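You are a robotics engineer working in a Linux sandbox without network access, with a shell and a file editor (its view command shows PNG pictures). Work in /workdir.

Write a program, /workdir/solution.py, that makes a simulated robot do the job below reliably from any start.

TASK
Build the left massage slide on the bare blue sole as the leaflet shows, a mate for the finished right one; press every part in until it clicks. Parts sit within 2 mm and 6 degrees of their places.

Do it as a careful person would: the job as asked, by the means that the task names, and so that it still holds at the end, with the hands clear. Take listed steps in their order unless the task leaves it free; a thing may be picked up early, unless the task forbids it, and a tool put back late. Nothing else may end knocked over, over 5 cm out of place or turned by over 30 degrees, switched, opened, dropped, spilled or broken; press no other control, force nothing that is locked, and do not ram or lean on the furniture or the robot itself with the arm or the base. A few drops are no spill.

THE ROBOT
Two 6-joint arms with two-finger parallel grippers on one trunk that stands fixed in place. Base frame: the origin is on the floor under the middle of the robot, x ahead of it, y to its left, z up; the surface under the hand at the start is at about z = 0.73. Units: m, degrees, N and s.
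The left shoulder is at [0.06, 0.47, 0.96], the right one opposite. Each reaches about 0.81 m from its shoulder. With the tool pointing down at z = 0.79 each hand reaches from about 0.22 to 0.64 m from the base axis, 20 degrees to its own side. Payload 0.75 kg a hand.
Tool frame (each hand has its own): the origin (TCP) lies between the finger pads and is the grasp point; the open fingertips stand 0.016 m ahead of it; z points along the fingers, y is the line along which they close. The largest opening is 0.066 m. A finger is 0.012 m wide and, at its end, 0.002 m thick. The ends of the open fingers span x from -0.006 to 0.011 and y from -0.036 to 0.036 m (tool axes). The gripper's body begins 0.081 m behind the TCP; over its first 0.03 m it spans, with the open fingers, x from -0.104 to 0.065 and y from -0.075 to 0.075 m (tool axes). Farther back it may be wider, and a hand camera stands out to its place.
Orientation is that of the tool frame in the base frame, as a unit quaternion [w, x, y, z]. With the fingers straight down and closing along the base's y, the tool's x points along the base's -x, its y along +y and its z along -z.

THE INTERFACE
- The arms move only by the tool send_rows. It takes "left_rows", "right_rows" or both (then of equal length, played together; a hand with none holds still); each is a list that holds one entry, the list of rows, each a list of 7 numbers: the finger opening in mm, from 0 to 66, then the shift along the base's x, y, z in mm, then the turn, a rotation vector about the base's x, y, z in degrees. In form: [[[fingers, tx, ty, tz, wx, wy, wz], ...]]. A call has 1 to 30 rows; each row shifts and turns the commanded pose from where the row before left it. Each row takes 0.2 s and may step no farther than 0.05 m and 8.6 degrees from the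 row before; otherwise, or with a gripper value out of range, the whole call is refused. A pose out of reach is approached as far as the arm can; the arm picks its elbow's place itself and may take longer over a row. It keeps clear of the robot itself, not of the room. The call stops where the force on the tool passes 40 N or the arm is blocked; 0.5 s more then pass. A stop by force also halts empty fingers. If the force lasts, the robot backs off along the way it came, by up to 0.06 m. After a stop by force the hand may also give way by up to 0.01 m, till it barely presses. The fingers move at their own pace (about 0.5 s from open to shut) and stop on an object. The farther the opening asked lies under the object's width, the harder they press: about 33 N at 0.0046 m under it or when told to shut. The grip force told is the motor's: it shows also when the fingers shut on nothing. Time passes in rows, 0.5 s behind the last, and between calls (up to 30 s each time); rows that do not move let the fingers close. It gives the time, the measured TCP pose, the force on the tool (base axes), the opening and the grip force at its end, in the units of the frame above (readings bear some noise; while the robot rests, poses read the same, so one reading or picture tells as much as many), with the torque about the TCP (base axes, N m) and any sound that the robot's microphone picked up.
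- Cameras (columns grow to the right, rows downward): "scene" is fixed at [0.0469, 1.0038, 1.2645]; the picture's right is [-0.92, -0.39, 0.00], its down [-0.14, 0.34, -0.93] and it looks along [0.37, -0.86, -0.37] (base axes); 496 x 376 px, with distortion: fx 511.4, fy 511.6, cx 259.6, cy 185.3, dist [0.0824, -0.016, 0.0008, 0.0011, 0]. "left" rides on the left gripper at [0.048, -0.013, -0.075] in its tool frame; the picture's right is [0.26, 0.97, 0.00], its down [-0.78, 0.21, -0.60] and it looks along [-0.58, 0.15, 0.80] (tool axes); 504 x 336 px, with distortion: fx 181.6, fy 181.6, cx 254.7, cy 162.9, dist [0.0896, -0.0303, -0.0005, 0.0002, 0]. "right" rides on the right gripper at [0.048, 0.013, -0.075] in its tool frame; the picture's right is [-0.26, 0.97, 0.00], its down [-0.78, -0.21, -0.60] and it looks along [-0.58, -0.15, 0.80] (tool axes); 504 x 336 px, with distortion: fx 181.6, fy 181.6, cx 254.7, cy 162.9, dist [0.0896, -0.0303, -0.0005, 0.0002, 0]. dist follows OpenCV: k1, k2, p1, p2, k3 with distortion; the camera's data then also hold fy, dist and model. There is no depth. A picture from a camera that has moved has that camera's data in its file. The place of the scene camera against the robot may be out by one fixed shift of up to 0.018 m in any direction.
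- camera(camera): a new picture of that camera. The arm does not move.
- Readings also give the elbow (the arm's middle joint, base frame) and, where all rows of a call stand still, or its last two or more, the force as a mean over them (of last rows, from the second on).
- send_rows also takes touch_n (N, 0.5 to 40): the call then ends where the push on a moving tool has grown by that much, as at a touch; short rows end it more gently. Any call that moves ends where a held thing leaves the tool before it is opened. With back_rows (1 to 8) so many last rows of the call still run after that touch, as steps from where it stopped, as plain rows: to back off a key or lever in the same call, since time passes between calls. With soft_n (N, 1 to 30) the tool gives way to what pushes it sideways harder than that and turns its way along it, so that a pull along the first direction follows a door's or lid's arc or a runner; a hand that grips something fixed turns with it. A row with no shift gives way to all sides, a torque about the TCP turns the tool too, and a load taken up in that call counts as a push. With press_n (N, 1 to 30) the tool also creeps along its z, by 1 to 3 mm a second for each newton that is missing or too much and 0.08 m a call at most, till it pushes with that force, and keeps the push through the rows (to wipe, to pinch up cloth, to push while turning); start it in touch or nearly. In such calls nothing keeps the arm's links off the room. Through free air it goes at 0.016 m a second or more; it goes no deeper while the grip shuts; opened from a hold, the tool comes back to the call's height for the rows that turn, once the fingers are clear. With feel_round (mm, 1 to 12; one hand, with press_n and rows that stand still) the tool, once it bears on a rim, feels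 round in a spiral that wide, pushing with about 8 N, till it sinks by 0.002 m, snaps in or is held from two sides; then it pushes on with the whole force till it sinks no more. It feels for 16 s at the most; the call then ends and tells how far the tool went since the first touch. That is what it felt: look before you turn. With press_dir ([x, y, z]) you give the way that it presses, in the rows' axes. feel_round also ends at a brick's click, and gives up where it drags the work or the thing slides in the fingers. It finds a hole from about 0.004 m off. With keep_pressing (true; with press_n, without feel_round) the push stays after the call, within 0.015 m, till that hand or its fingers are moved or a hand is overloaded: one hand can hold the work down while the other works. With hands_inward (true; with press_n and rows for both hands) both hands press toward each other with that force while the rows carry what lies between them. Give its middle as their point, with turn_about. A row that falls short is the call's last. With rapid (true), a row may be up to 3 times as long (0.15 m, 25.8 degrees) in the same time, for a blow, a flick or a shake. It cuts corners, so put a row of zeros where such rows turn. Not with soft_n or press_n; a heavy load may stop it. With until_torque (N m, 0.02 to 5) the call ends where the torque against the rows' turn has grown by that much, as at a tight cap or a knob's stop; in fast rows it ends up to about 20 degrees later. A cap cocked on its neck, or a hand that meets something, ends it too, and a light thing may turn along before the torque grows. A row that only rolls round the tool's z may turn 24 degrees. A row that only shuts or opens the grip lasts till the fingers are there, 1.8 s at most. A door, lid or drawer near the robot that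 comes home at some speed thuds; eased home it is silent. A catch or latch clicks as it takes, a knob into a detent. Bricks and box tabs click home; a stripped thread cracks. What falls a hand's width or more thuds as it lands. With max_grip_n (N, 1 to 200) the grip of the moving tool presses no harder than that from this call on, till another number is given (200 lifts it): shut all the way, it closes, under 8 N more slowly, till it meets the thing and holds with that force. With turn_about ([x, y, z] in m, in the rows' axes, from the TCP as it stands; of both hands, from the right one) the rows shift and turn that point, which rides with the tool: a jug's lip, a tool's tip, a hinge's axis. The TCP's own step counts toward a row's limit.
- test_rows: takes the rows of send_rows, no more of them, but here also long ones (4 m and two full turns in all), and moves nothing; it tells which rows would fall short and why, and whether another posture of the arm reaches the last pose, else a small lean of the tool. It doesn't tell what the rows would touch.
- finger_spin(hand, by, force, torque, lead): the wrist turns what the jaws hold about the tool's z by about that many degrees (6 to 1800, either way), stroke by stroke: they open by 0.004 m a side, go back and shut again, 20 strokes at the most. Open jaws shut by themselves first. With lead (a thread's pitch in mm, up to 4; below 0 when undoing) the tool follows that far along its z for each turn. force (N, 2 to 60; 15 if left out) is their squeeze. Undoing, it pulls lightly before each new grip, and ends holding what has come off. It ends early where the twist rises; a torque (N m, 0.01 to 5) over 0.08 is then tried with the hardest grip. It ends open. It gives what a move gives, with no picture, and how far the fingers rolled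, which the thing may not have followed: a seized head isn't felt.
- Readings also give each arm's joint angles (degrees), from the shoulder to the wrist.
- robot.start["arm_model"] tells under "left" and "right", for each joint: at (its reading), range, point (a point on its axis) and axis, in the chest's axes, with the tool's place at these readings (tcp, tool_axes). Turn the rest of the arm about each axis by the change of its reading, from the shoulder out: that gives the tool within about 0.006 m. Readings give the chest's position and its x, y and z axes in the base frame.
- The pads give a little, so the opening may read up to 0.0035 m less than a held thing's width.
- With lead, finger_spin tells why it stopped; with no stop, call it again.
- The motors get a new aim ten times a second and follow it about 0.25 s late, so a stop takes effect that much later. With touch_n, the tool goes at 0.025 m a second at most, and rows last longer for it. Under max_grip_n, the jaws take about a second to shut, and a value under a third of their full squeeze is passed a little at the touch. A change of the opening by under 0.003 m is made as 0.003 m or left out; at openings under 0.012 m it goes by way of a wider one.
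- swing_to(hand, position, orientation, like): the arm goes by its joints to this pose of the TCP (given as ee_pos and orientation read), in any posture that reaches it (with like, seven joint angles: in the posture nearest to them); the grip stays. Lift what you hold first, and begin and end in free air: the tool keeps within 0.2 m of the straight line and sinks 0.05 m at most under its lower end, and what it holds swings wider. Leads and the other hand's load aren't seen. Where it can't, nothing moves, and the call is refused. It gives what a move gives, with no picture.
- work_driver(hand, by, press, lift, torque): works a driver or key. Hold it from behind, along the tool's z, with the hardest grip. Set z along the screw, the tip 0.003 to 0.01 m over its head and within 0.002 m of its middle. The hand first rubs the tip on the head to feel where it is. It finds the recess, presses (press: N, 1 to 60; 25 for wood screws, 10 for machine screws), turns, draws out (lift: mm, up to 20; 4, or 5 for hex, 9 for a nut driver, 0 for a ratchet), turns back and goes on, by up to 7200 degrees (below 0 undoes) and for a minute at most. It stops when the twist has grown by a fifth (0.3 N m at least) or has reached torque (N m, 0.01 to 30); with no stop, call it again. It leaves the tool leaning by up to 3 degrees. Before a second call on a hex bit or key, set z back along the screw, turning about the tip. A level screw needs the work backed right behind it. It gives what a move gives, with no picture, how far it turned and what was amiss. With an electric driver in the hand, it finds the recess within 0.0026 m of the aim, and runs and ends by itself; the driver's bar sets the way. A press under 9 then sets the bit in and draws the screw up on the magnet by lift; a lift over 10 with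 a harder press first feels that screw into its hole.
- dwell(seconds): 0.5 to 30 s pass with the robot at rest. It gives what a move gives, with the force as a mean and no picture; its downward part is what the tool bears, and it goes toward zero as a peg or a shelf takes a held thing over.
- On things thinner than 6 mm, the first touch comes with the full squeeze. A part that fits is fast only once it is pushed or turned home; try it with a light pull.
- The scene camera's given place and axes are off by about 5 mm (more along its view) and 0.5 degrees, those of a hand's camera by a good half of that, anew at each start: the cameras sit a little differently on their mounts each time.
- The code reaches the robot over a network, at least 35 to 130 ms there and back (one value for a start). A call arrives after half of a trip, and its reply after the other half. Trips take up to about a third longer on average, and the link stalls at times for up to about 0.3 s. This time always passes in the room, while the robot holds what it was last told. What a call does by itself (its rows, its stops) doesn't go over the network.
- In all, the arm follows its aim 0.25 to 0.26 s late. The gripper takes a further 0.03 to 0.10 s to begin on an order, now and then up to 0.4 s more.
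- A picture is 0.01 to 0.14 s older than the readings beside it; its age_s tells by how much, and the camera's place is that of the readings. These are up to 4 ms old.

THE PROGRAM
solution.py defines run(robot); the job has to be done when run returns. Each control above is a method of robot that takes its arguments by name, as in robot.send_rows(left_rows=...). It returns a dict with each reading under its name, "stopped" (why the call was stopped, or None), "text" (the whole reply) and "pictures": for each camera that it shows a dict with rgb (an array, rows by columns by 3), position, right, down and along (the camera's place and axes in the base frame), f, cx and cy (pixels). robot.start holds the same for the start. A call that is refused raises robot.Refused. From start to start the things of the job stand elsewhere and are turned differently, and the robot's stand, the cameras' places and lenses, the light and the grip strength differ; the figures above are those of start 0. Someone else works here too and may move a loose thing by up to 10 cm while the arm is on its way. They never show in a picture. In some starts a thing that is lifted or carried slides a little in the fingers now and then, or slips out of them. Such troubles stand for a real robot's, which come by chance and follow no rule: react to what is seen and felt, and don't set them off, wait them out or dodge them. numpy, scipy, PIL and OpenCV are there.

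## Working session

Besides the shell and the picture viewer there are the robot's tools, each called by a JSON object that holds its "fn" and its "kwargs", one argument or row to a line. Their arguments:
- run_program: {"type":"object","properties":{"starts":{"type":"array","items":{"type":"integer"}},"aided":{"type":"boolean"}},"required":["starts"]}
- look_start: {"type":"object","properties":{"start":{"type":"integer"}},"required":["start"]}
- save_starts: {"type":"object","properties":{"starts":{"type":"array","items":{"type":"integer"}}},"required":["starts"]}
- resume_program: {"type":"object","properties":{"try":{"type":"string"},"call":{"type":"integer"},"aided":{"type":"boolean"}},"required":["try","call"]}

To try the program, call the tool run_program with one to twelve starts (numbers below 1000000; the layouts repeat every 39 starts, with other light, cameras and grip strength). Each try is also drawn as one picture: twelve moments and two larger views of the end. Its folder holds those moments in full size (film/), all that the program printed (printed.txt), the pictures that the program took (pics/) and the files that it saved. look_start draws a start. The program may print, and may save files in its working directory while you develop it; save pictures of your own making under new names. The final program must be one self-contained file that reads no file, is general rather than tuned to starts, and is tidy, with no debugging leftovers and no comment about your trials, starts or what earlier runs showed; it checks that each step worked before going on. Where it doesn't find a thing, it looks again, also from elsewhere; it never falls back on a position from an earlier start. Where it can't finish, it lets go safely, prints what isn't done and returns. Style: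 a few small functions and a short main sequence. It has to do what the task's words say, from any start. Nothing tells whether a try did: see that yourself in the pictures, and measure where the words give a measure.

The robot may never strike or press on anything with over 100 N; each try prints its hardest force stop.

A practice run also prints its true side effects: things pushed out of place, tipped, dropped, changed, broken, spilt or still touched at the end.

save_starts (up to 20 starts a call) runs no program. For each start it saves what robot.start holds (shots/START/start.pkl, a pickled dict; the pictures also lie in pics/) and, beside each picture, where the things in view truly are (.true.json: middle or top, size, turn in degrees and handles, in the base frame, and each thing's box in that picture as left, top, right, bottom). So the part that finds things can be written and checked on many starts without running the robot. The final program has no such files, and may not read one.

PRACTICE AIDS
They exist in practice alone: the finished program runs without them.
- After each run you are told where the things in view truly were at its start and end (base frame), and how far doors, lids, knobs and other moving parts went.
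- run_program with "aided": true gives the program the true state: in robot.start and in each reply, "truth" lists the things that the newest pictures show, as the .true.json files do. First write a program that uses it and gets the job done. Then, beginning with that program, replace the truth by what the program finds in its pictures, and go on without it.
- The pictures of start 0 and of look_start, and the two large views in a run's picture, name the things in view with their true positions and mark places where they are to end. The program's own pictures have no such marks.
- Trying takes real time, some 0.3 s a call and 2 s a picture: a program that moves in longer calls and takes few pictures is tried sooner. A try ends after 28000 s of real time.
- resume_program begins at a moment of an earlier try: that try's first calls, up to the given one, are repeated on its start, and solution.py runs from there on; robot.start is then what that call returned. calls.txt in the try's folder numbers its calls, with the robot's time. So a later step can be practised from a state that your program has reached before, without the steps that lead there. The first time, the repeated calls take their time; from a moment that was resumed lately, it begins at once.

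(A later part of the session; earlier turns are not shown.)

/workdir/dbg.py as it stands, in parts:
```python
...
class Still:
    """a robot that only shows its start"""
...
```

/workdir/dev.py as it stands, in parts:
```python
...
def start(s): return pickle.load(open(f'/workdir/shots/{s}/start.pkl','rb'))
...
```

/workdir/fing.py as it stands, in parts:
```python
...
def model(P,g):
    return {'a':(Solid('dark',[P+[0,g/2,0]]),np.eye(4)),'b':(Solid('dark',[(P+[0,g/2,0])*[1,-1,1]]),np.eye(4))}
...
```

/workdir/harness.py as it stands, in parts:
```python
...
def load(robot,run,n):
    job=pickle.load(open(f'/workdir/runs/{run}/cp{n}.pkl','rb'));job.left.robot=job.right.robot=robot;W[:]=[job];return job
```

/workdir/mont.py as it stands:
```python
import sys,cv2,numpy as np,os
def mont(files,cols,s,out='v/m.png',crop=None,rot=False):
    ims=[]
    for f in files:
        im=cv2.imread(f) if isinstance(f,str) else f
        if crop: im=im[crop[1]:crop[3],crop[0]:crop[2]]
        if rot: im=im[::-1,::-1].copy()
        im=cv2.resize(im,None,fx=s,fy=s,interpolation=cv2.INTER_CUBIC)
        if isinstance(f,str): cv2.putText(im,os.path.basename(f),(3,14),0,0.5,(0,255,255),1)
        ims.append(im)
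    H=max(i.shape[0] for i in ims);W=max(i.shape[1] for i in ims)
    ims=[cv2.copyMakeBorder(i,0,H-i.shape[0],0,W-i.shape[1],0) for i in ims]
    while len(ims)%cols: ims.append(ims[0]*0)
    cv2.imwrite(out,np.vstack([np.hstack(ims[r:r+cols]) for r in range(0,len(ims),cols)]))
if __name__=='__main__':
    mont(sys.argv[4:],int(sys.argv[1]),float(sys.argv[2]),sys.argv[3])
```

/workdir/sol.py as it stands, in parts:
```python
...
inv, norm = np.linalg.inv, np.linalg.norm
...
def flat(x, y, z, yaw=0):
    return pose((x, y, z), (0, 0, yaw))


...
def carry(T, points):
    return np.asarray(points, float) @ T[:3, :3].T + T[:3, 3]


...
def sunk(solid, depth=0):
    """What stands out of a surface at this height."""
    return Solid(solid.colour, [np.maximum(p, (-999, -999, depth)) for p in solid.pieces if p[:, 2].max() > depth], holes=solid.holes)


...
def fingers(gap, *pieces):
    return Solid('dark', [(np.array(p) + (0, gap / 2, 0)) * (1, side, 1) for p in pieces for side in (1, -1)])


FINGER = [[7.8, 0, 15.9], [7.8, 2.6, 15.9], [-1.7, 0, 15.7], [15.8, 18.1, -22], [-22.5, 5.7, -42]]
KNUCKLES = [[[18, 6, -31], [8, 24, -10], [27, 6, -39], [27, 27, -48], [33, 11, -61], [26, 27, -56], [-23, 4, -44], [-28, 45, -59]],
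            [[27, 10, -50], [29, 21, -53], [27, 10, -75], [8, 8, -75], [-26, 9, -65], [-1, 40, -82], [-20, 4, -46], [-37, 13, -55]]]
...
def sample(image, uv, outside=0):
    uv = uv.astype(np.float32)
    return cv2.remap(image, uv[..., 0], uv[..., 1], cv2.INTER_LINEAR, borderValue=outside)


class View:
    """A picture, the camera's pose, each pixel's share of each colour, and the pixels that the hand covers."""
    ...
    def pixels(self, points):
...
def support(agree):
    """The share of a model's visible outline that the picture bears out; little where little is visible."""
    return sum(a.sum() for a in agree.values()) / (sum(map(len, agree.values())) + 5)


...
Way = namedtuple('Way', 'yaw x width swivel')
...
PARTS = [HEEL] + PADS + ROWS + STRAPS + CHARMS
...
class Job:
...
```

```bash
cd /workdir && awk '/plan green stud at 0, -44/,/DONE/' runs/027_start90/log.txt | cut -c1-330; awk '/plan green stud at 0, -44/,/DONE/' runs/027_start86/log.txt | cut -c1-330
```

```text
plan green stud at 0, -44 w 17 tilt 25 q 18.5 57.6 58.0 8.3 41.5 -8.7
  see board 592.0 209.6 747.1 -24.5 3.3 4.3 d74 [1.00 n320]
  see board 592.7 212.1 746.3 -24.5 3.4 4.1 d75 [0.99 n330]
  see board 594.2 213.0 746.6 -24.4 3.4 4.2 d76 [0.97 n309]
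    nudge tcp 659.0 241.4 762.7 F2 | tcp 659.1 241.3 761.0 F3 
    grip 0 gap 15.4 tcp 658.6 241.3 760.4 F3 
  see board 595.2 214.0 747.3 -24.0 3.5 4.1 d77 [0.91 n280]
  see sole 395.3 -16.1 742.0 -85.2 4.2 0.9 d78 [0.95 n37] [0.99 n764] rel 10.3 -1.3 59.9 1.7 0.4 70.6 | slip 1.0 -0.4 -0.9 -0.0 -0.5 -0.0
  see sole 399.9 -14.6 743.0 -85.1 4.0 0.9 d79 [0.86 n36] [0.96 n740] rel -1.5 -1.6 23.3 -0.2 0.3 70.3 | slip 1.0 -0.3 -0.9 -0.0 -0.4 -0.0
  see sole 400.4 -14.3 743.1 -84.9 4.0 0.9 d80 [0.89 n36] [0.94 n720] rel 1.6 0.7 18.8 -0.2 -0.8 69.7 | slip 1.0 -0.3 -0.8 -0.0 -0.4 -0.0
    nudge 0.6 0.3 14.1 F3 | -0.8 -0.8 10.4 F2 | -0.7 -0.5 10.2 F2 | -0.2 1.7 10.1 F2 | -0.2 0.2 9.2 F2 | 1.8 -0.1 9.3 F2 | -0.2 -0.3 8.6 F1 | -0.4 -0.4 8.3 F2 | -0.4 0.5 8.3 F2 | -0.4 0.6 8.1 F7 
  see sole 399.2 -15.1 742.9 -85.1 4.0 0.9 d81 [0.75 n36] [0.97 n748] rel -2.1 -0.6 28.9 -0.2 0.4 70.2 | slip 1.0 -0.2 -0.8 -0.0 -0.4 -0.0
  see sole 399.3 -14.5 742.9 -85.0 4.0 0.9 d82 [0.83 n36] [0.96 n741] rel 1.0 -2.3 25.5 0.0 0.4 69.8 | slip 1.0 -0.2 -0.9 -0.0 -0.4 -0.0
  SLID [np.float64(0.75), np.float64(0.97), np.float64(0.97)]
  see sole 400.5 -14.4 743.0 -84.9 4.0 0.9 d83 [0.97 n36] [0.97 n713] rel 0.9 1.5 16.3 2.8 -5.1 69.9 | slip 2.7 -0.2 -2.3 -0.0 -5.5 -0.2
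    nudge -0.3 0.5 12.8 F2 | -3.1 -1.6 9.5 F2 | -0.2 0.7 9.8 F2 | 1.2 0.3 9.5 F2 | 0.7 0.2 9.1 F2 | 0.4 -0.1 8.5 F2 | -0.8 0.3 6.5 F2 | 1.6 0.1 6.6 F2 | 0.5 -0.1 6.4 F4 | 0.5 0.1 6.4 F5 | 0.8 0.7 6.5 F7 
  see sole 399.2 -14.9 742.7 -84.9 4.1 0.9 d84 [0.88 n33] [0.98 n741] rel -0.1 -0.2 27.8 2.7 -4.4 69.9 | slip 2.7 -0.3 -2.3 -0.0 -5.5 -0.2
  see sole 398.5 -16.7 743.9 -85.3 4.1 0.9 d85 [1.00 n32] [0.97 n731] rel -1.1 1.0 22.2 0.0 0.2 70.1 | slip 2.4 -0.3 -2.0 -0.0 -5.5 -0.2
  see sole 398.0 -16.7 743.8 -85.2 4.1 0.8 d86 [1.00 n32] [0.98 n722] rel 2.2 1.1 19.9 0.2 -0.5 70.0 | slip 2.7 -0.3 -2.2 -0.0 -5.5 -0.2
    nudge 2.9 1.3 16.7 F3 | 0.9 1.7 13.5 F2 | -0.1 -0.1 11.6 F2 | -0.8 1.4 8.7 F2 | 0.3 1.3 8.3 F2 | 0.2 2.0 8.0 F2 | 1.5 2.2 7.4 F2 | 0.2 1.4 6.5 F4 | 0.2 1.4 6.5 F5 | 0.2 1.4 6.4 F7 
  see sole 397.2 -16.6 743.5 -85.4 4.2 0.9 d87 [1.00 n34] [0.98 n752] rel 0.1 -0.7 27.6 -0.4 0.4 70.4 | slip 2.5 -0.3 -2.0 -0.1 -5.5 -0.2
  see sole 397.9 -16.2 743.6 -85.3 4.1 0.9 d88 [1.00 n33] [0.98 n745] rel -0.8 -1.0 25.9 0.2 0.0 70.1 | slip 2.5 -0.3 -2.0 -0.0 -5.4 -0.2
  see sole 398.7 -15.7 743.5 -85.3 4.2 0.7 d89 [0.97 n35] [0.98 n705] rel -1.4 -2.9 15.8 -0.3 0.3 69.6 | slip 2.3 -0.5 -2.1 -0.1 -5.1 -0.2
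    nudge -1.1 -2.4 11.9 F3 | -0.5 -1.4 11.4 F2 | 0.6 -1.2 10.7 F2 | -1.3 -1.3 9.0 F2 | -1.4 -1.4 7.9 F1 | -1.5 -1.4 7.8 F1 | -1.3 -1.3 6.8 F3 | -0.6 -1.5 6.8 F4 | -0.1 -1.3 6.8 F5 | 0.6 -0.9 6.5 F6 | 1.3 -0.4 6.8 F6 | 1.4 -0.5 6.8 F7 
  see sole 398.1 -17.5 743.2 -84.9 4.2 0.9 d90 [1.00 n33] [0.98 n749] rel -0.4 -2.4 27.1 0.1 -0.6 70.1 | slip 2.5 -0.3 -2.0 -0.0 -5.5 -0.2
  see sole 398.8 -18.1 744.0 -84.9 4.1 0.7 d91 [1.00 n34] [0.98 n766] rel -5.3 1.8 24.7 -0.4 0.1 70.1 | slip 2.2 -0.3 -1.7 -0.1 -5.5 -0.2
  see sole 398.8 -17.4 743.5 -84.9 4.2 0.8 d92 [1.00 n33] [0.97 n702] rel -0.4 -0.9 16.6 0.3 0.5 69.4 | slip 2.5 -0.3 -2.4 -0.1 -5.2 -0.2
    nudge 0.1 0.1 13.9 F2 | 0.1 1.2 14.3 F2 | -0.5 0.4 11.8 F3 | -2.0 0.2 9.0 F2 | -2.0 -0.1 8.2 F2 | -0.2 0.7 8.3 F2 | -0.4 0.3 7.7 F2 | -0.6 0.3 7.4 F2 | -1.0 0.6 6.4 F3 | 0.5 1.1 6.4 F6 | 0.4 1.0 6.5 F6 | -0.7 0.4 6.3 F6 | -0.8 0.4 6.3 F6 | -0.8 0.5 6.3 F8 
  see sole 397.6 -17.1 743.5 -85.4 4.1 0.8 d93 [1.00 n33] [0.98 n718] rel -3.0 -2.2 22.9 1.0 2.0 70.5 | slip 2.6 -0.2 -2.2 -0.1 -5.5 -0.2
  see sole 397.9 -17.3 743.3 -85.3 4.3 0.9 d94 [1.00 n33] [0.98 n747] rel -0.9 0.8 24.5 0.0 -0.1 70.2 | slip 2.6 -0.3 -2.2 -0.1 -5.5 -0.2
  see sole 398.6 -17.0 743.7 -85.3 4.1 0.7 d95 [0.94 n33] [0.97 n700] rel 0.3 -1.0 16.9 -0.2 0.3 70.1 | slip 2.4 -0.4 -2.2 -0.1 -5.2 -0.2
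    nudge 2.6 -1.3 15.2 F2 | 3.5 -1.0 14.4 F2 | 1.4 -0.3 10.8 F2 | -0.4 -0.7 7.9 F2 | 0.4 -0.9 7.2 F2 | 0.8 -0.7 6.3 F3 | 2.5 1.0 6.6 F2 | 2.5 1.1 6.6 F5 | 1.5 0.3 6.2 F4 | 1.4 0.3 6.2 F6 | 1.4 0.3 6.2 F7 
  see sole 396.8 -16.7 743.3 -85.4 4.3 0.8 d96 [0.91 n34] [0.99 n730] rel 0.1 -3.3 23.6 -0.2 1.0 70.2 | slip 2.4 -0.4 -1.9 -0.1 -5.4 -0.2
  see sole 396.7 -17.5 743.6 -85.3 4.3 0.9 d97 [1.00 n33] [0.99 n741] rel -1.1 5.7 26.6 0.4 0.0 70.1 | slip 2.5 -0.3 -2.0 -0.1 -5.4 -0.2
  see sole 397.8 -16.3 743.5 -85.3 4.2 0.9 d98 [0.85 n33] [0.98 n709] rel 2.2 -1.8 15.7 -0.3 0.3 69.9 | slip 2.1 -0.4 -1.9 -0.1 -5.1 -0.2
    nudge 2.0 0.8 14.7 F3 | 1.5 0.8 12.0 F3 | 0.9 2.7 11.6 F3 | -0.7 2.3 8.9 F2 | 0.5 1.7 8.2 F2 | 0.2 1.5 6.9 F4 | 2.6 3.2 6.5 F4 | 1.1 3.8 6.1 F2 | -1.3 2.7 2.7 F3 
    push 8: -3.3 2.4 -0.3 F5 | 14: -3.4 2.4 -1.1 F12 | 20: -3.3 2.4 -2.5 F20 heard: snap| 0: -4.0 1.7 -2.7 F2 
    grip 26 gap 26.6 tcp 353.2 -15.0 765.4 F2 
DONE green stud at 0, -44
plan green stud at 0, -44 w 17 tilt 15 q 28.3 39.0 91.7 -17.9 45.7 76.2
  see board 497.5 212.5 742.6 36.5 -0.0 -0.2 d66 [0.97 n324]
  see board 497.4 212.4 742.7 36.4 0.1 0.0 d67 [0.94 n311]
  see board 497.4 212.3 742.5 36.4 0.0 0.0 d68 [0.93 n311]
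    nudge tcp 506.2 283.2 762.6 F3 
    grip 0 gap 15.4 tcp 507.2 283.3 762.4 F4 
  see board 497.4 213.0 742.3 36.4 -0.1 -0.0 d69 [0.87 n261]
  see sole 398.6 -35.9 750.2 -87.3 1.4 -1.2 d70 [0.89 n37] [0.97 n746] rel 5.7 0.2 46.3 -1.6 -0.1 30.4 | slip 0.2 0.2 0.0 0.0 -0.5 0.0
  see sole 399.5 -35.7 750.3 -87.2 1.3 -0.7 d71 [0.91 n35] [0.94 n660] rel -1.9 0.1 24.6 -0.1 0.5 30.4 | slip 0.1 0.4 0.2 0.0 -0.5 0.0
  see sole 399.4 -36.1 750.2 -87.3 1.3 -0.6 d72 [0.91 n35] [0.92 n638] rel -0.2 -0.2 17.0 0.2 0.1 30.1 | slip 0.3 0.4 0.1 0.0 -0.4 0.0
    nudge -0.4 -0.1 13.9 F3 | -0.6 -0.3 11.9 F2 | 0.7 -0.9 11.0 F3 | -1.1 -0.6 8.0 F2 | -0.6 -0.8 8.1 F2 | 0.7 0.1 7.7 F3 | 0.7 0.2 7.7 F5 | 0.7 0.2 7.6 F6 | 0.7 0.2 7.5 F7 
  see sole 399.2 -35.8 749.8 -87.3 1.4 -0.7 d73 [0.81 n36] [0.95 n676] rel -0.0 -0.3 26.8 0.7 -0.0 30.0 | slip 0.2 0.4 0.1 0.0 -0.5 0.0
  see sole 399.3 -35.9 750.5 -87.4 1.3 -0.8 d74 [0.92 n36] [0.94 n675] rel -1.8 1.5 27.6 -0.4 -0.2 30.5 | slip 0.1 0.4 0.1 0.0 -0.5 0.0
  see sole 399.4 -35.9 750.2 -87.4 1.3 -0.5 d75 [0.89 n37] [0.92 n629] rel -0.2 -0.7 15.5 0.2 0.7 30.0 | slip 0.1 0.3 0.3 0.0 -0.4 0.0
    nudge 0.8 -0.1 14.0 F2 | 0.7 -0.3 12.6 F3 | 0.4 0.8 12.3 F2 | 1.3 -0.1 11.2 F2 | 1.1 -0.2 10.8 F2 | -1.4 0.1 10.3 F1 | -0.5 -0.0 9.8 F2 | -0.4 -0.1 9.5 F2 | -0.7 -0.5 8.1 F2 | -0.4 -0.7 7.8 F3 | 1.4 0.5 8.2 F6 | 1.9 0.8 8.1 F9 
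  see sole 399.9 -36.4 750.3 -87.1 1.3 -0.8 d76 [0.81 n36] [0.95 n673] rel -1.9 -1.2 26.6 0.5 0.6 29.7 | slip 0.2 0.4 0.1 0.0 -0.5 0.0
  see sole 399.8 -36.8 750.5 -87.1 1.3 -0.7 d77 [0.91 n35] [0.97 n658] rel 1.1 2.7 25.6 -0.1 0.0 30.2 | slip 0.2 0.4 0.1 0.0 -0.5 0.0
  see sole 399.8 -36.6 750.4 -87.2 1.3 -0.7 d78 [0.86 n37] [0.94 n649] rel 1.7 0.2 18.4 0.3 0.2 29.8 | slip 0.0 0.4 0.2 0.0 -0.2 -0.0
    nudge 0.6 -0.4 14.7 F3 | -0.9 -0.8 10.9 F2 | 2.0 0.3 11.3 F2 | 1.5 0.1 10.3 F2 | 1.3 -0.0 9.9 F2 | 0.9 1.5 9.2 F2 | 0.8 1.4 8.7 F4 | 0.9 1.4 8.7 F6 | 0.9 1.4 8.7 F7 
  see sole 399.5 -36.4 750.2 -87.1 1.4 -0.9 d79 [0.94 n34] [0.94 n663] rel 2.1 0.6 29.1 0.0 -0.2 30.2 | slip 0.2 0.3 0.2 0.0 -0.5 0.0
  see sole 399.8 -36.4 750.0 -87.1 1.3 -0.7 d80 [0.83 n36] [0.94 n677] rel -0.6 -0.4 26.7 0.0 -0.4 30.1 | slip 0.1 0.4 0.1 0.0 -0.5 0.0
  see sole 400.1 -36.6 750.1 -87.2 1.3 -0.6 d81 [0.86 n36] [0.93 n649] rel -1.3 0.4 20.6 0.3 -0.0 29.9 | slip 0.0 0.3 0.3 0.0 -0.4 0.0
    nudge -0.9 -0.3 15.4 F2 | -2.4 -2.2 10.8 F2 | -2.6 -0.8 10.1 F2 | -1.4 -0.0 9.4 F1 | -0.9 -0.8 9.1 F2 | -1.4 0.3 8.9 F3 | -0.8 0.3 8.7 F2 | -0.3 -1.2 8.0 F2 | -1.3 -1.0 5.2 F3 
    push 8: -3.2 -0.5 1.0 F8 | 14: -3.1 -0.5 0.9 F12 | 20: -3.0 -0.6 -0.2 F21 heard: snap| 0: -4.7 -1.3 0.2 F1 
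    grip 26 gap 26.3 tcp 355.6 -34.3 771.1 F-0 
DONE green stud at 0, -44
```

```bash
cd /workdir && python - <<'EOF'
import cv2,numpy as np,glob
fs=[glob.glob(f'runs/027_start{s}/d{n:03d}*')[0] for s,n in [(90,78),(90,80),(90,83),(86,72),(81,63),(97,96),(81,131),(100,126),(98,127)]]
from mont import mont
mont(fs,3,3,crop=(420,200,620,360))
EOF
```

```text
(no output)
```

View /workdir/v/m.png

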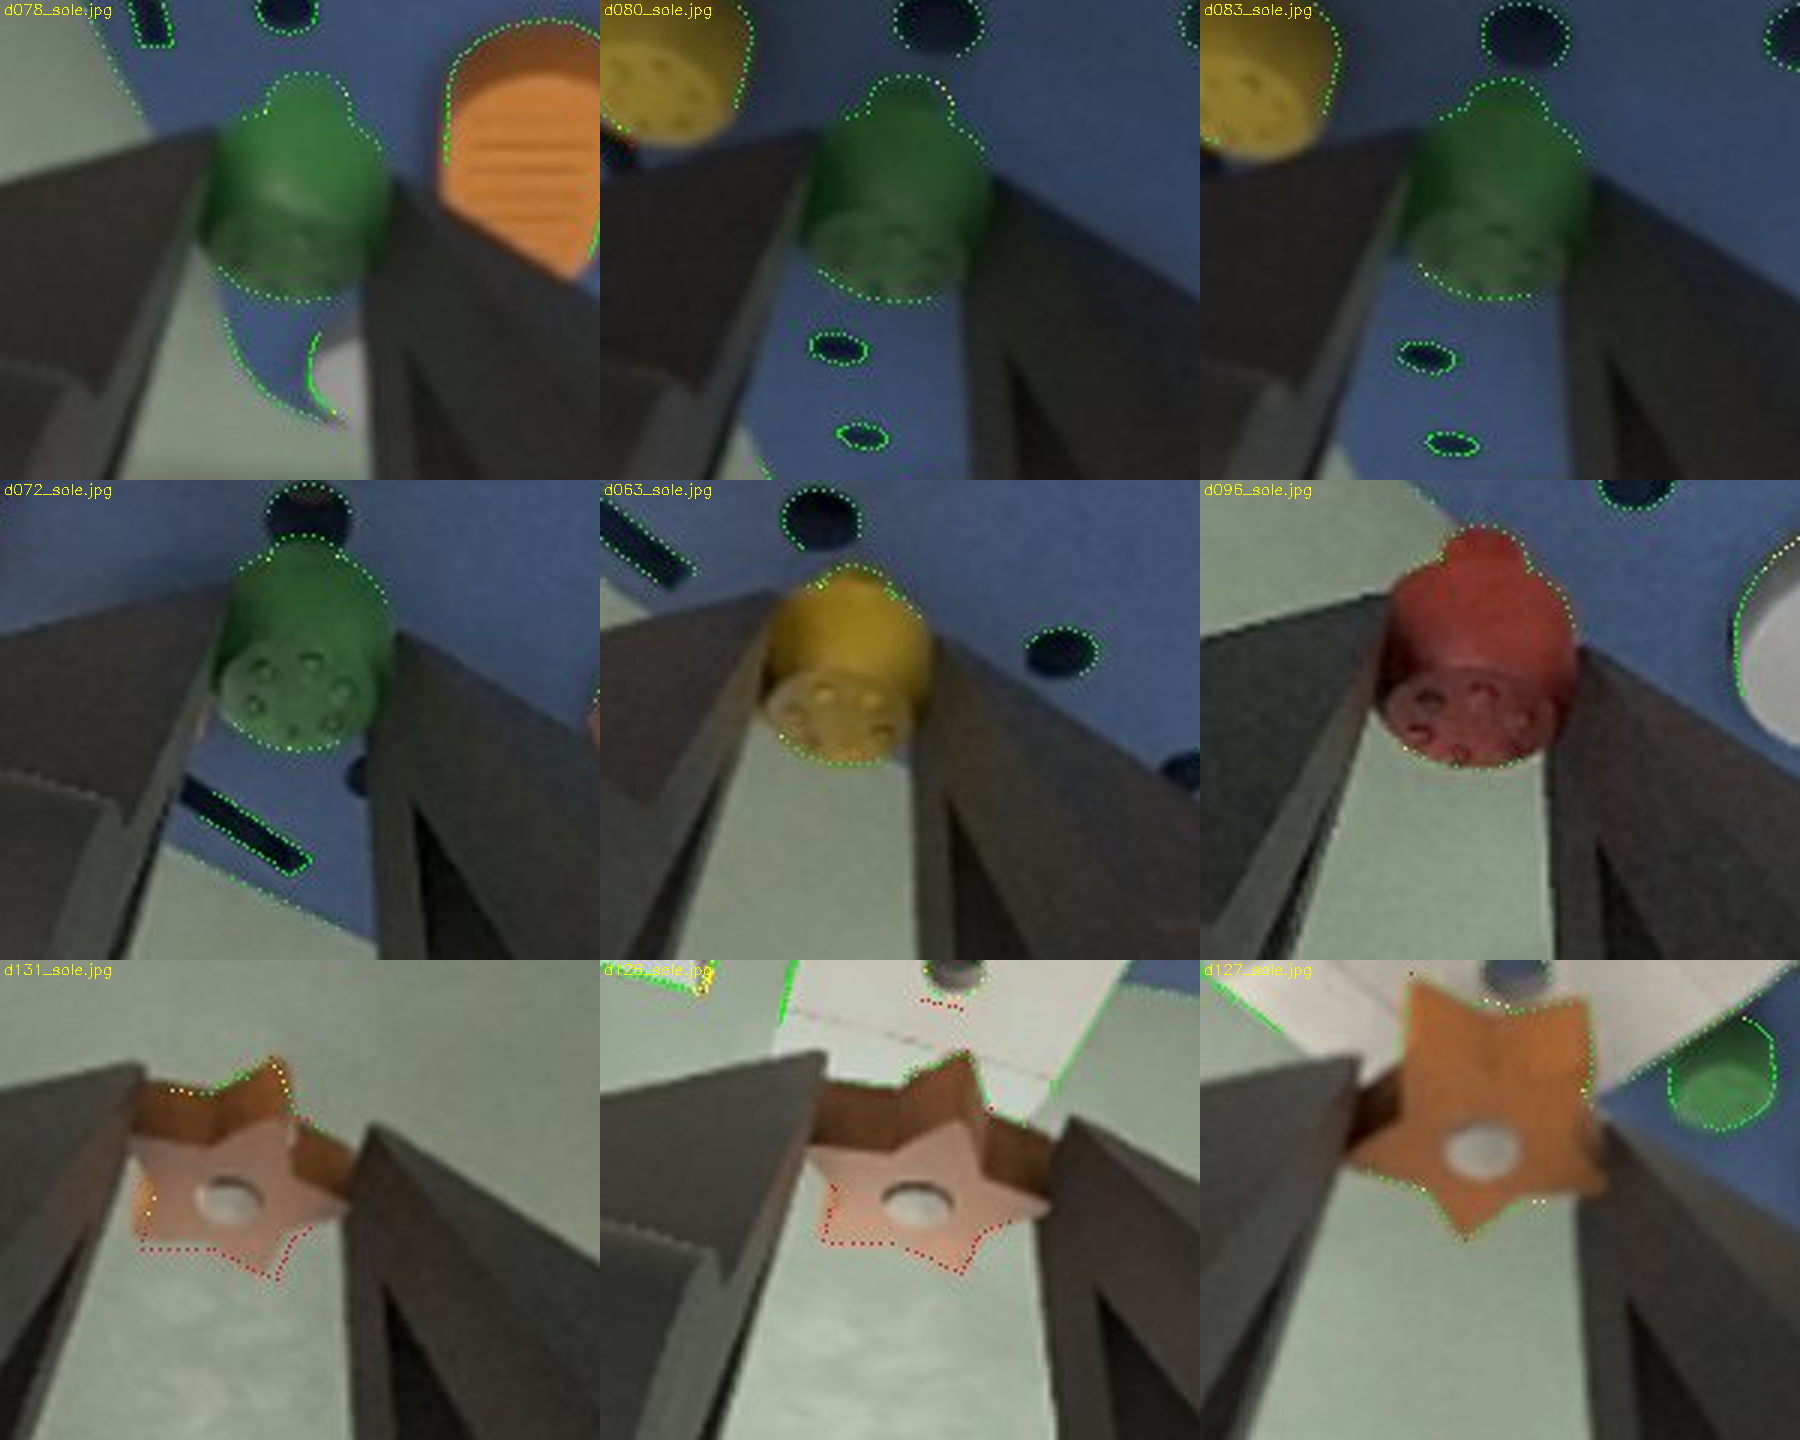

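```bash
cd /workdir && sed -n 1,75p runs/027_start90/log.txt | cut -c1-200; cat t2.py; ls runs/027_start90/pics | head -5; python - <<'EOF'
import glob
from mont import mont
fs=[glob.glob(f'runs/027_start{s}/d{n:03d}*')[0] for s,n in [(90,28),(90,29),(90,30),(90,31)]]
mont(fs,2,.9)
EOF
```

```text
== survey  after call 0 real 0
  calibrate left 47.3 -13.7 -74.0 -31.0 -23.9 72.5
  calibrate right 48.4 15.2 -81.3 -25.9 -33.5 100.9
  match sole 0.94 482.7 -133.7 744.7 2.0 2.1 -0.6 d1 [0.94 n975]
  match tall strap 0.83 549.2 -398.5 748.9 -176.5 -0.7 -1.6 d2 [0.84 n567]
  match low strap 0.71 506.3 -330.8 751.9 -0.9 1.1 -0.9 d3 [0.72 n594]
  match low strap 0.81 499.4 -330.9 743.1 178.9 1.2 -0.9 d4 [0.82 n555]
  match heel cushion 0.76 667.9 -345.6 729.0 78.8 -1.0 -0.6 d5 [0.78 n185]
== mount heel cushion after call 13 real 35
plan heel cushion w 48 tilt 20 q 10.6 55.2 60.5 3.9 44.6 -10.5
  see heel cushion 674.6 -350.4 736.4 78.9 3.7 -1.7 d6 [0.97 n185]
  see heel cushion 676.1 -350.8 738.4 76.1 5.4 -1.4 d7 [0.99 n185]
  see heel cushion 676.4 -351.7 738.5 73.4 5.1 -1.8 d8 [0.94 n192]
    nudge tcp 676.4 -351.9 763.5 F2 | tcp 675.2 -352.6 761.2 F2 
    grip 0 gap 44.4 tcp 675.3 -353.3 761.0 F2 
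  see heel cushion 678.1 -352.4 736.4 74.1 3.5 -2.4 d9 [0.94 n145]
  see sole 490.0 -139.4 746.9 1.4 2.5 -0.2 d10 [0.58 n144] [0.99 n469] rel -10.8 7.6 57.0 -3.1 -3.0 90.9 | slip -0.1 0.4 0.6 -0.6 -0.3 -0.0
  see sole 491.4 -138.5 747.7 1.3 2.5 -0.3 d11 [0.84 n148] [0.99 n402] rel -2.3 -6.5 23.9 0.5 1.6 89.8 | slip -0.3 1.4 0.9 0.5 0.1 0.1
  see sole 491.3 -138.7 747.6 1.3 2.4 -0.3 d12 [0.91 n148] [0.99 n353] rel 0.3 -0.1 20.0 0.0 0.0 90.1 | slip -0.3 1.5 0.9 0.5 0.1 0.1
    nudge -0.4 1.0 16.5 F2 | 0.2 0.7 13.9 F2 | 0.4 0.8 13.9 F2 | 0.8 0.4 13.6 F2 | 0.7 0.3 13.4 F1 | -1.1 -0.6 12.5 F1 | 0.3 -0.5 12.6 F2 | -0.3 0.0 10.7 F2 | 1.4 0.8 10.3 F1 | -0.0 -0.2 9.9 F1 | -0.5
    push 8: -2.3 -2.4 1.0 F5 | 14: -1.8 -2.4 0.4 F16 | 20: -1.9 -2.4 -0.7 F17 heard: snap| 0: -2.5 -2.8 -0.7 F4 
    grip 57 gap 57.2 tcp 484.0 -51.5 767.7 F2 
DONE heel cushion
== mount toe ridge after call 49 real 117
    follow err 1.5 4.5 14.2 0.5 -1.0 0.2 tcp 301.5 -355.5 974.2 F0  q 25.4 -15.4 123.1 -0.0 71.2 25.1
plan heel cushion w 48 tilt 20 q 41.2 52.1 64.8 13.7 46.4 -38.0
    follow err -6.4 -2.4 -14.3 -1.1 1.2 -0.0 tcp 483.2 -51.0 824.7 F1  q 40.8 48.3 61.4 14.0 56.9 -36.1
  see sole 486.6 -138.5 750.6 2.5 3.0 -0.1 d13 [0.99 n293]
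  see sole 488.4 -139.1 749.1 3.0 2.7 -1.0 d14 [0.98 n299]
  see sole 489.9 -139.1 748.6 3.1 2.4 -1.4 d15 [0.97 n312]
    nudge tcp 484.6 -49.1 773.3 F3 | tcp 485.5 -48.9 770.6 F2 
    grip 0 gap 46.2 tcp 485.8 -49.2 770.2 F6 
  see sole 490.7 -139.5 747.6 3.4 2.2 -1.6 d16 [0.98 n257]
    push 4: tcp 487.5 -51.6 768.0 F4 | 0: tcp 487.5 -51.6 767.9 F4 | 0: tcp 487.8 -51.4 768.3 F-2 
    grip 57 gap 57.2 tcp 487.8 -51.2 768.5 F-2 
  see sole 421.8 -116.3 748.6 -44.9 1.6 -0.5 d17 [1.00 n309]
plan heel cushion w 48 tilt 20 q 40.6 51.6 65.8 15.3 46.9 -43.4
  see sole 420.7 -111.1 752.4 -44.4 1.8 -0.5 d18 [0.99 n251]
  see sole 422.0 -111.9 751.4 -44.6 1.5 -0.7 d19 [0.94 n258]
  see sole 422.6 -112.1 751.9 -44.9 1.6 -0.6 d20 [0.96 n283]
    nudge tcp 487.6 -49.3 773.1 F2 | tcp 487.7 -49.3 772.5 F2 | tcp 487.0 -49.8 769.9 F3 
    grip 0 gap 46.0 tcp 487.1 -49.6 770.0 F3 
  see sole 422.6 -112.4 752.2 -44.5 2.0 -0.9 d21 [0.91 n236]
    push 4: tcp 502.7 -50.3 767.5 F5 | 0: tcp 502.4 -50.5 767.5 F3 
    grip 57 gap 57.0 tcp 503.0 -51.5 767.5 F0 
  see sole 409.0 -48.9 750.9 -89.0 1.9 0.4 d22 [0.98 n307]
    follow err 2.2 3.5 15.0 0.1 -1.3 0.1 tcp 302.2 -356.5 975.0 F0  q 25.4 -15.5 123.0 -0.4 71.3 25.4
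  match board 0.97 573.9 212.6 734.4 -25.2 3.3 2.8 d23 [0.97 n1386]
plan toe ridge w 15 tilt 30 q 35.8 60.2 53.3 -8.8 37.3 16.3
  see board 578.6 217.8 733.0 -24.1 3.7 3.3 d24 [0.94 n561]
  see board 582.0 218.4 735.3 -24.3 4.0 3.5 d25 [0.99 n510]
  see board 583.2 219.2 735.5 -24.2 3.8 3.4 d26 [0.99 n417]
    nudge tcp 622.2 106.4 760.6 F3 
    grip 0 gap 13.9 tcp 622.9 105.6 761.1 F2 
  see board 584.1 219.7 736.1 -24.1 3.9 3.4 d27 [0.98 n316]
  match sole 0.12 448.5 -78.0 745.4 -96.2 -6.7 -1.6 
  see sole 409.0 -48.9 750.9 -89.0 1.9 0.4 d28 [0.99 n74] [0.99 n74] rel 3.0 -4.0 55.3 -1.2 -0.4 -0.3 | slip 1.1 -0.1 -0.4 -0.0 -0.1 0.1
the sole is not where it was: trying again
  match sole 0.84 393.8 -38.6 745.2 -83.6 3.7 1.2 d29 [0.84 n960]
  match sole 0.67 410.1 -22.4 740.3 -81.1 4.3 0.0 
  see sole 410.1 -22.4 740.3 -81.1 4.3 0.0 d30 [0.97 n74] [0.67 n580] rel 3.8 -25.7 50.2 3.7 -0.7 -2.7 | slip 1.0 -0.1 -0.4 0.1 -0.1 -0.0
  see sole 413.6 -27.3 742.0 -82.2 5.0 0.6 d31 [0.88 n76] [0.95 n643] rel -5.7 -2.1 21.3 0.6 0.9 1.1 | slip 0.2 -0.3 0.0 -0.0 0.0 -0.1
  see sole 413.8 -27.6 742.5 -82.1 5.0 0.8 d32 [0.89 n76] [0.95 n585] rel -0.5 -2.0 15.5 -0.2 -0.1 0.2 | slip 0.3 -0.3 -0.0 -0.1 -0.1 -0.0
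    nudge 1.2 0.6 12.8 F3 | 0.3 2.3 12.3 F2 | 1.0 0.6 11.6 F2 | -0.5 1.2 10.6 F2 | -0.1 -1.9 9.9 F3 | 1.4 0.2 10.7 F2 | -0.0 1.1 9.6 F1 | -0.6 -0.2 9.2 F2 | -0.8 -0.1 9.0 F2 | -0.5 -0.0 8.9 F4 | 1.2 0
    push 8: -0.6 -0.8 1.6 F9 | 14: -0.7 -0.6 1.4 F14 | 20: -0.6 -0.6 1.3 F19 | 26: -0.7 -0.3 0.5 F27 heard: snap| 0: -0.7 -0.8 0.5 F6 | 0: -2.1 -1.6 0.6 F-2 
    grip 26 gap 25.7 tcp 309.0 -32.7 773.0 F-3 
DONE toe ridge
== mount arch pad after call 133 real 334
plan arch pad w 54 tilt 35 q 21.0 63.1 51.0 10.0 33.5 -8.2
  see board 589.8 210.5 745.3 -24.6 3.1 4.2 d33 [1.00 n280]
  see board 590.8 212.9 745.2 -24.8 3.4 4.3 d34 [0.99 n309]
  see board 592.5 213.7 746.2 -24.7 3.4 4.4 d35 [1.00 n319]
    nudge tcp 691.8 201.2 766.2 F2 | tcp 692.2 203.3 763.9 F2 | tcp 691.7 203.4 759.5 F3 
    grip 0 gap 52.4 tcp 692.2 202.9 759.8 F3 
  see board 593.6 214.5 746.0 -25.1 3.5 4.6 d36 [1.00 n268]
from dbg import *
def views(run,h,base=None):
    L=pickle.load(open(f'runs/{run}/log.pkl','rb'));st=pickle.load(open(f'runs/{base or run}/log.pkl','rb'))[0][2]
    a=Arm(Still(st),h);a.calibrate();out=[]
    for n,kw,r in L:
        if n in('start','send_rows') and h+'_ee_pos' in r: a.read(r)
        if n=='camera' and kw['camera']==h and 'pictures' in r and len(out)>=0:
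            a.robot=Still(r);out.append((a.look(),a.gap,a.tool.copy()))
    return out
if __name__=='__main__':
    V=views('013_start0','left','012_start0');W=views('012_start0','right');X=views('010_start0','right','009_start0')
    mont([draw([],view=v[0],hid=True,s=1,gamma=.6) for v in(V[0],V[4],W[1],W[5],X[-1],V[5])],3,1)
000_left.json
000_left.png
000_right.json
000_right.png
000_scene.json
```

View /workdir/v/m.png

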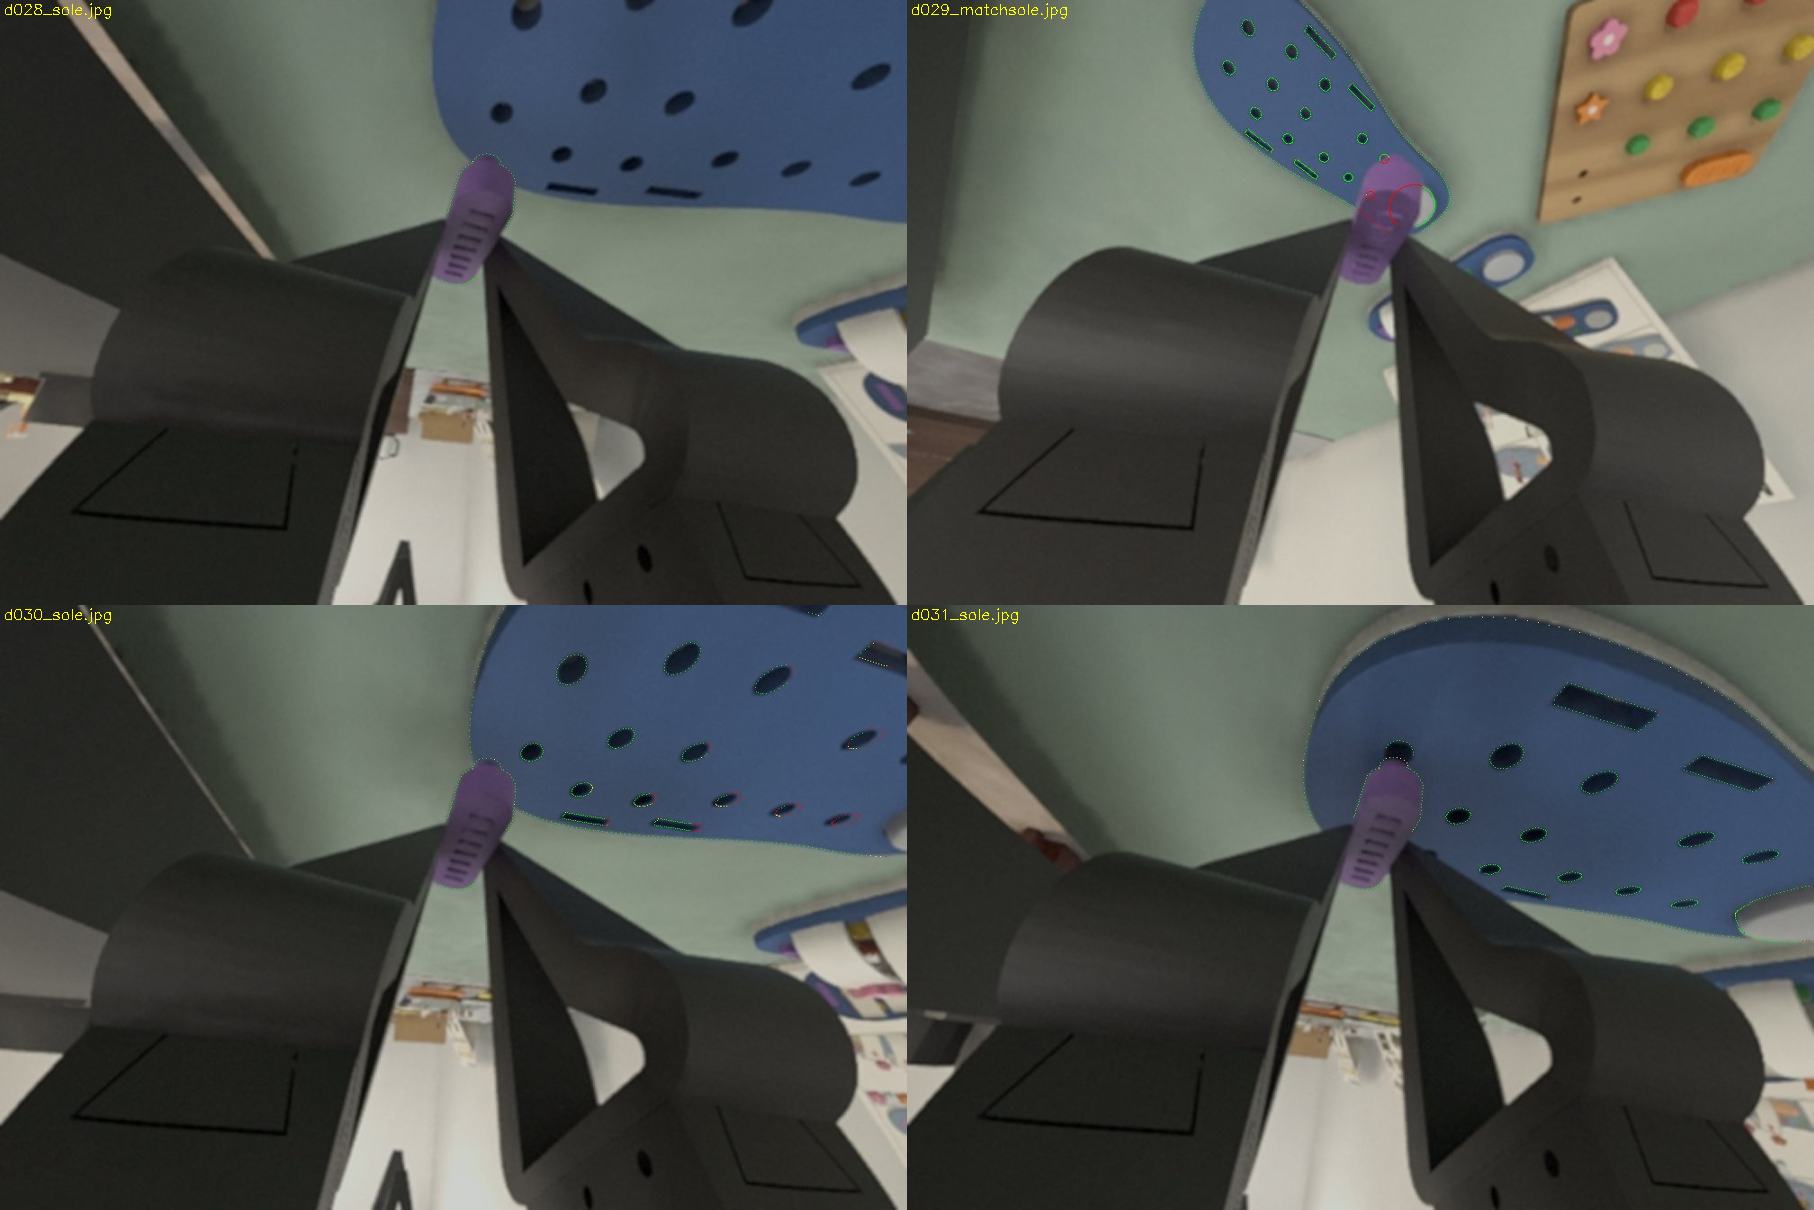

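```bash
cd /workdir && cat > collect.py <<'EOF'
"""replays a logged try through the version of sol that made it and keeps every observation"""
import sys,pickle,importlib,copy,numpy as np,glob,os
S=importlib.import_module(sys.argv[1])
class Replay:
    class Refused(Exception): pass
    def __init__(s,L): s.L=[e for e in L if e[0]!='note'];s.i=1;s.start=L[0][2]
    def __getattr__(s,name):
        def call(**kw):
            n,k,r=s.L[s.i];assert n==name,(n,name,s.i);s.i+=1;return r
        return call
C=[];last=[None];ctx=['']
look=S.Arm.look
def lk(a,*p):
    v=look(a,*p);last[0]=dict(picture=v.lens,gains=a.gains,camera=v.camera,gap=a.gap,tool=a.tool.copy(),side=a.side);return v
S.Arm.look=lk
ob=S.observe
def observe(arm,thing):
    c=dict(kind='observe',name=thing.name,parts={k:v[1] for k,v in thing.model.items()},before=thing.pose,part=arm.part and arm.part.name,way=arm.way and tuple(arm.way),gripped=arm.gripped,ctx=ctx[0],ok=False)
    try: ob(arm,thing);c['ok']=True
    finally: c.update(last[0],after=thing.pose,held=arm.held);C.append(c);S.DEBUG.clear()
S.observe=observe
mt=S.match
def match(view,thing,g,radius,turn):
    r=mt(view,thing,g,radius,turn)
    if radius>50: C.append(dict(last[0],kind='find',name=thing.name,parts={k:v[1] for k,v in thing.model.items()},before=thing.pose,after=r[0],sup=S.support(r[1]),part=None,ctx=ctx[0],ok=S.support(r[1])>.72))
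    return r
S.match=match
mo=S.Job.mount
def mount(j,p): ctx[0]=p.name;mo(j,p)
S.Job.mount=mount
S.print=lambda *a:None
os.makedirs('cases',exist_ok=True)
for run in sys.argv[2:]:
    C.clear()
    try: S.run(Replay(pickle.load(open(f'{run}/log.pkl','rb'))))
    except (AssertionError,IndexError) as e: print('diverged',e)
    pickle.dump(C,open(f'cases/{os.path.basename(run)}.pkl','wb'));print(run,len(C),flush=True)
EOF
export OMP_NUM_THREADS=1 OPENBLAS_NUM_THREADS=1; (time python collect.py sol_v3 runs/027_start{114,100,98,78}) > a.txt 2>&1 & (python collect.py sol_v3 runs/027_start{86,97,81,90}) > b.txt 2>&1; wait; cat a.txt b.txt; du -sh cases; df -h . | tail -1
```

```text
runs/027_start114 143
runs/027_start100 137
runs/027_start98 146
runs/027_start78 140

real	4m17.096s
user	4m3.933s
sys	0m8.724s
runs/027_start86 156
runs/027_start97 157
runs/027_start81 143
runs/027_start90 181
585M	cases
/dev/vda        252G  4.9G   77G   7% /
```

```bash
cd /workdir && cat > cs.py <<'EOF'
from dbg import *
import glob,types
BY={p.name:p for p in PARTS}
def cases(pat='*'):
    for f in sorted(glob.glob(f'cases/{pat}.pkl')):
        for i,c in enumerate(pickle.load(open(f,'rb'))):
            c['id']=f"{f.split('start')[1][:-4]}:{i}";yield c
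def view_of(c): return View(c['picture'],c['gains'],c['camera'],[(fingers(c['gap'],FINGER,*KNUCKLES),c['tool'])])
ST=pickle.load(open('shots/0/start.pkl','rb'))
def thing_of(c):
    j=Job(Still(ST));t={'sole':j.sole,'board':j.board,**j.loose}[c['name']]
    if c['name']=='board': t.model={k:(t.model[k][0],v) for k,v in c['parts'].items()}
    if c['name']=='sole': t.model.update({k:(sunk(BY[k].solid,max(-BY[k].seat[2,3],0)),v) for k,v in c['parts'].items() if k!='sole'})
    t.pose=c['before'];return t
def arm_of(c,view):
    return types.SimpleNamespace(tool=c['tool'],part=c['part'] and BY[c['part']],way=c.get('way') and Way(*c['way']),gripped=c.get('gripped'),held=c.get('held'),look=lambda:view)
EOF
cat > p1.py <<'EOF'
from cs import *
# mean picture of held studs in the part's frame, to see the peg's shape
ims=[]
for c in cases():
    if c['kind']=='observe' and c['part'] and ('stud' in c['part'] or c['part'] in('flower','star','toe ridge','arch pad')):
        T=c['tool']@c['gripped'];v=None
        eye=carry(inv(T),c['camera'][:3,3]);el=np.degrees(np.arctan2(eye[2],norm(eye[:2])))
        if el<40 and abs((inv(c['after'])@T)[2,3])>40:
            v=view_of(c);T=c['tool']@c['held'];a=np.degrees(np.arctan2(eye[1],eye[0]))
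            u,z=np.meshgrid(np.arange(-15,15,.1),np.arange(18,-16,-.1))
            P=carry(T@flat(0,0,0,a),np.c_[0*u.ravel(),u.ravel(),z.ravel()])
            im=sample(v.rgb,v.pixels(P).reshape(*u.shape,2))[...,::-1];im=(255*np.clip(im/255,0,1)**.7).astype(np.uint8)
            im=cv2.putText(np.ascontiguousarray(im),f"{c['id']} {el:.0f}",(2,12),0,.4,(255,255,255));ims.append(im)
print(len(ims));mont(ims[:24],6,1)
EOF
python p1.py
```

```text
27
```

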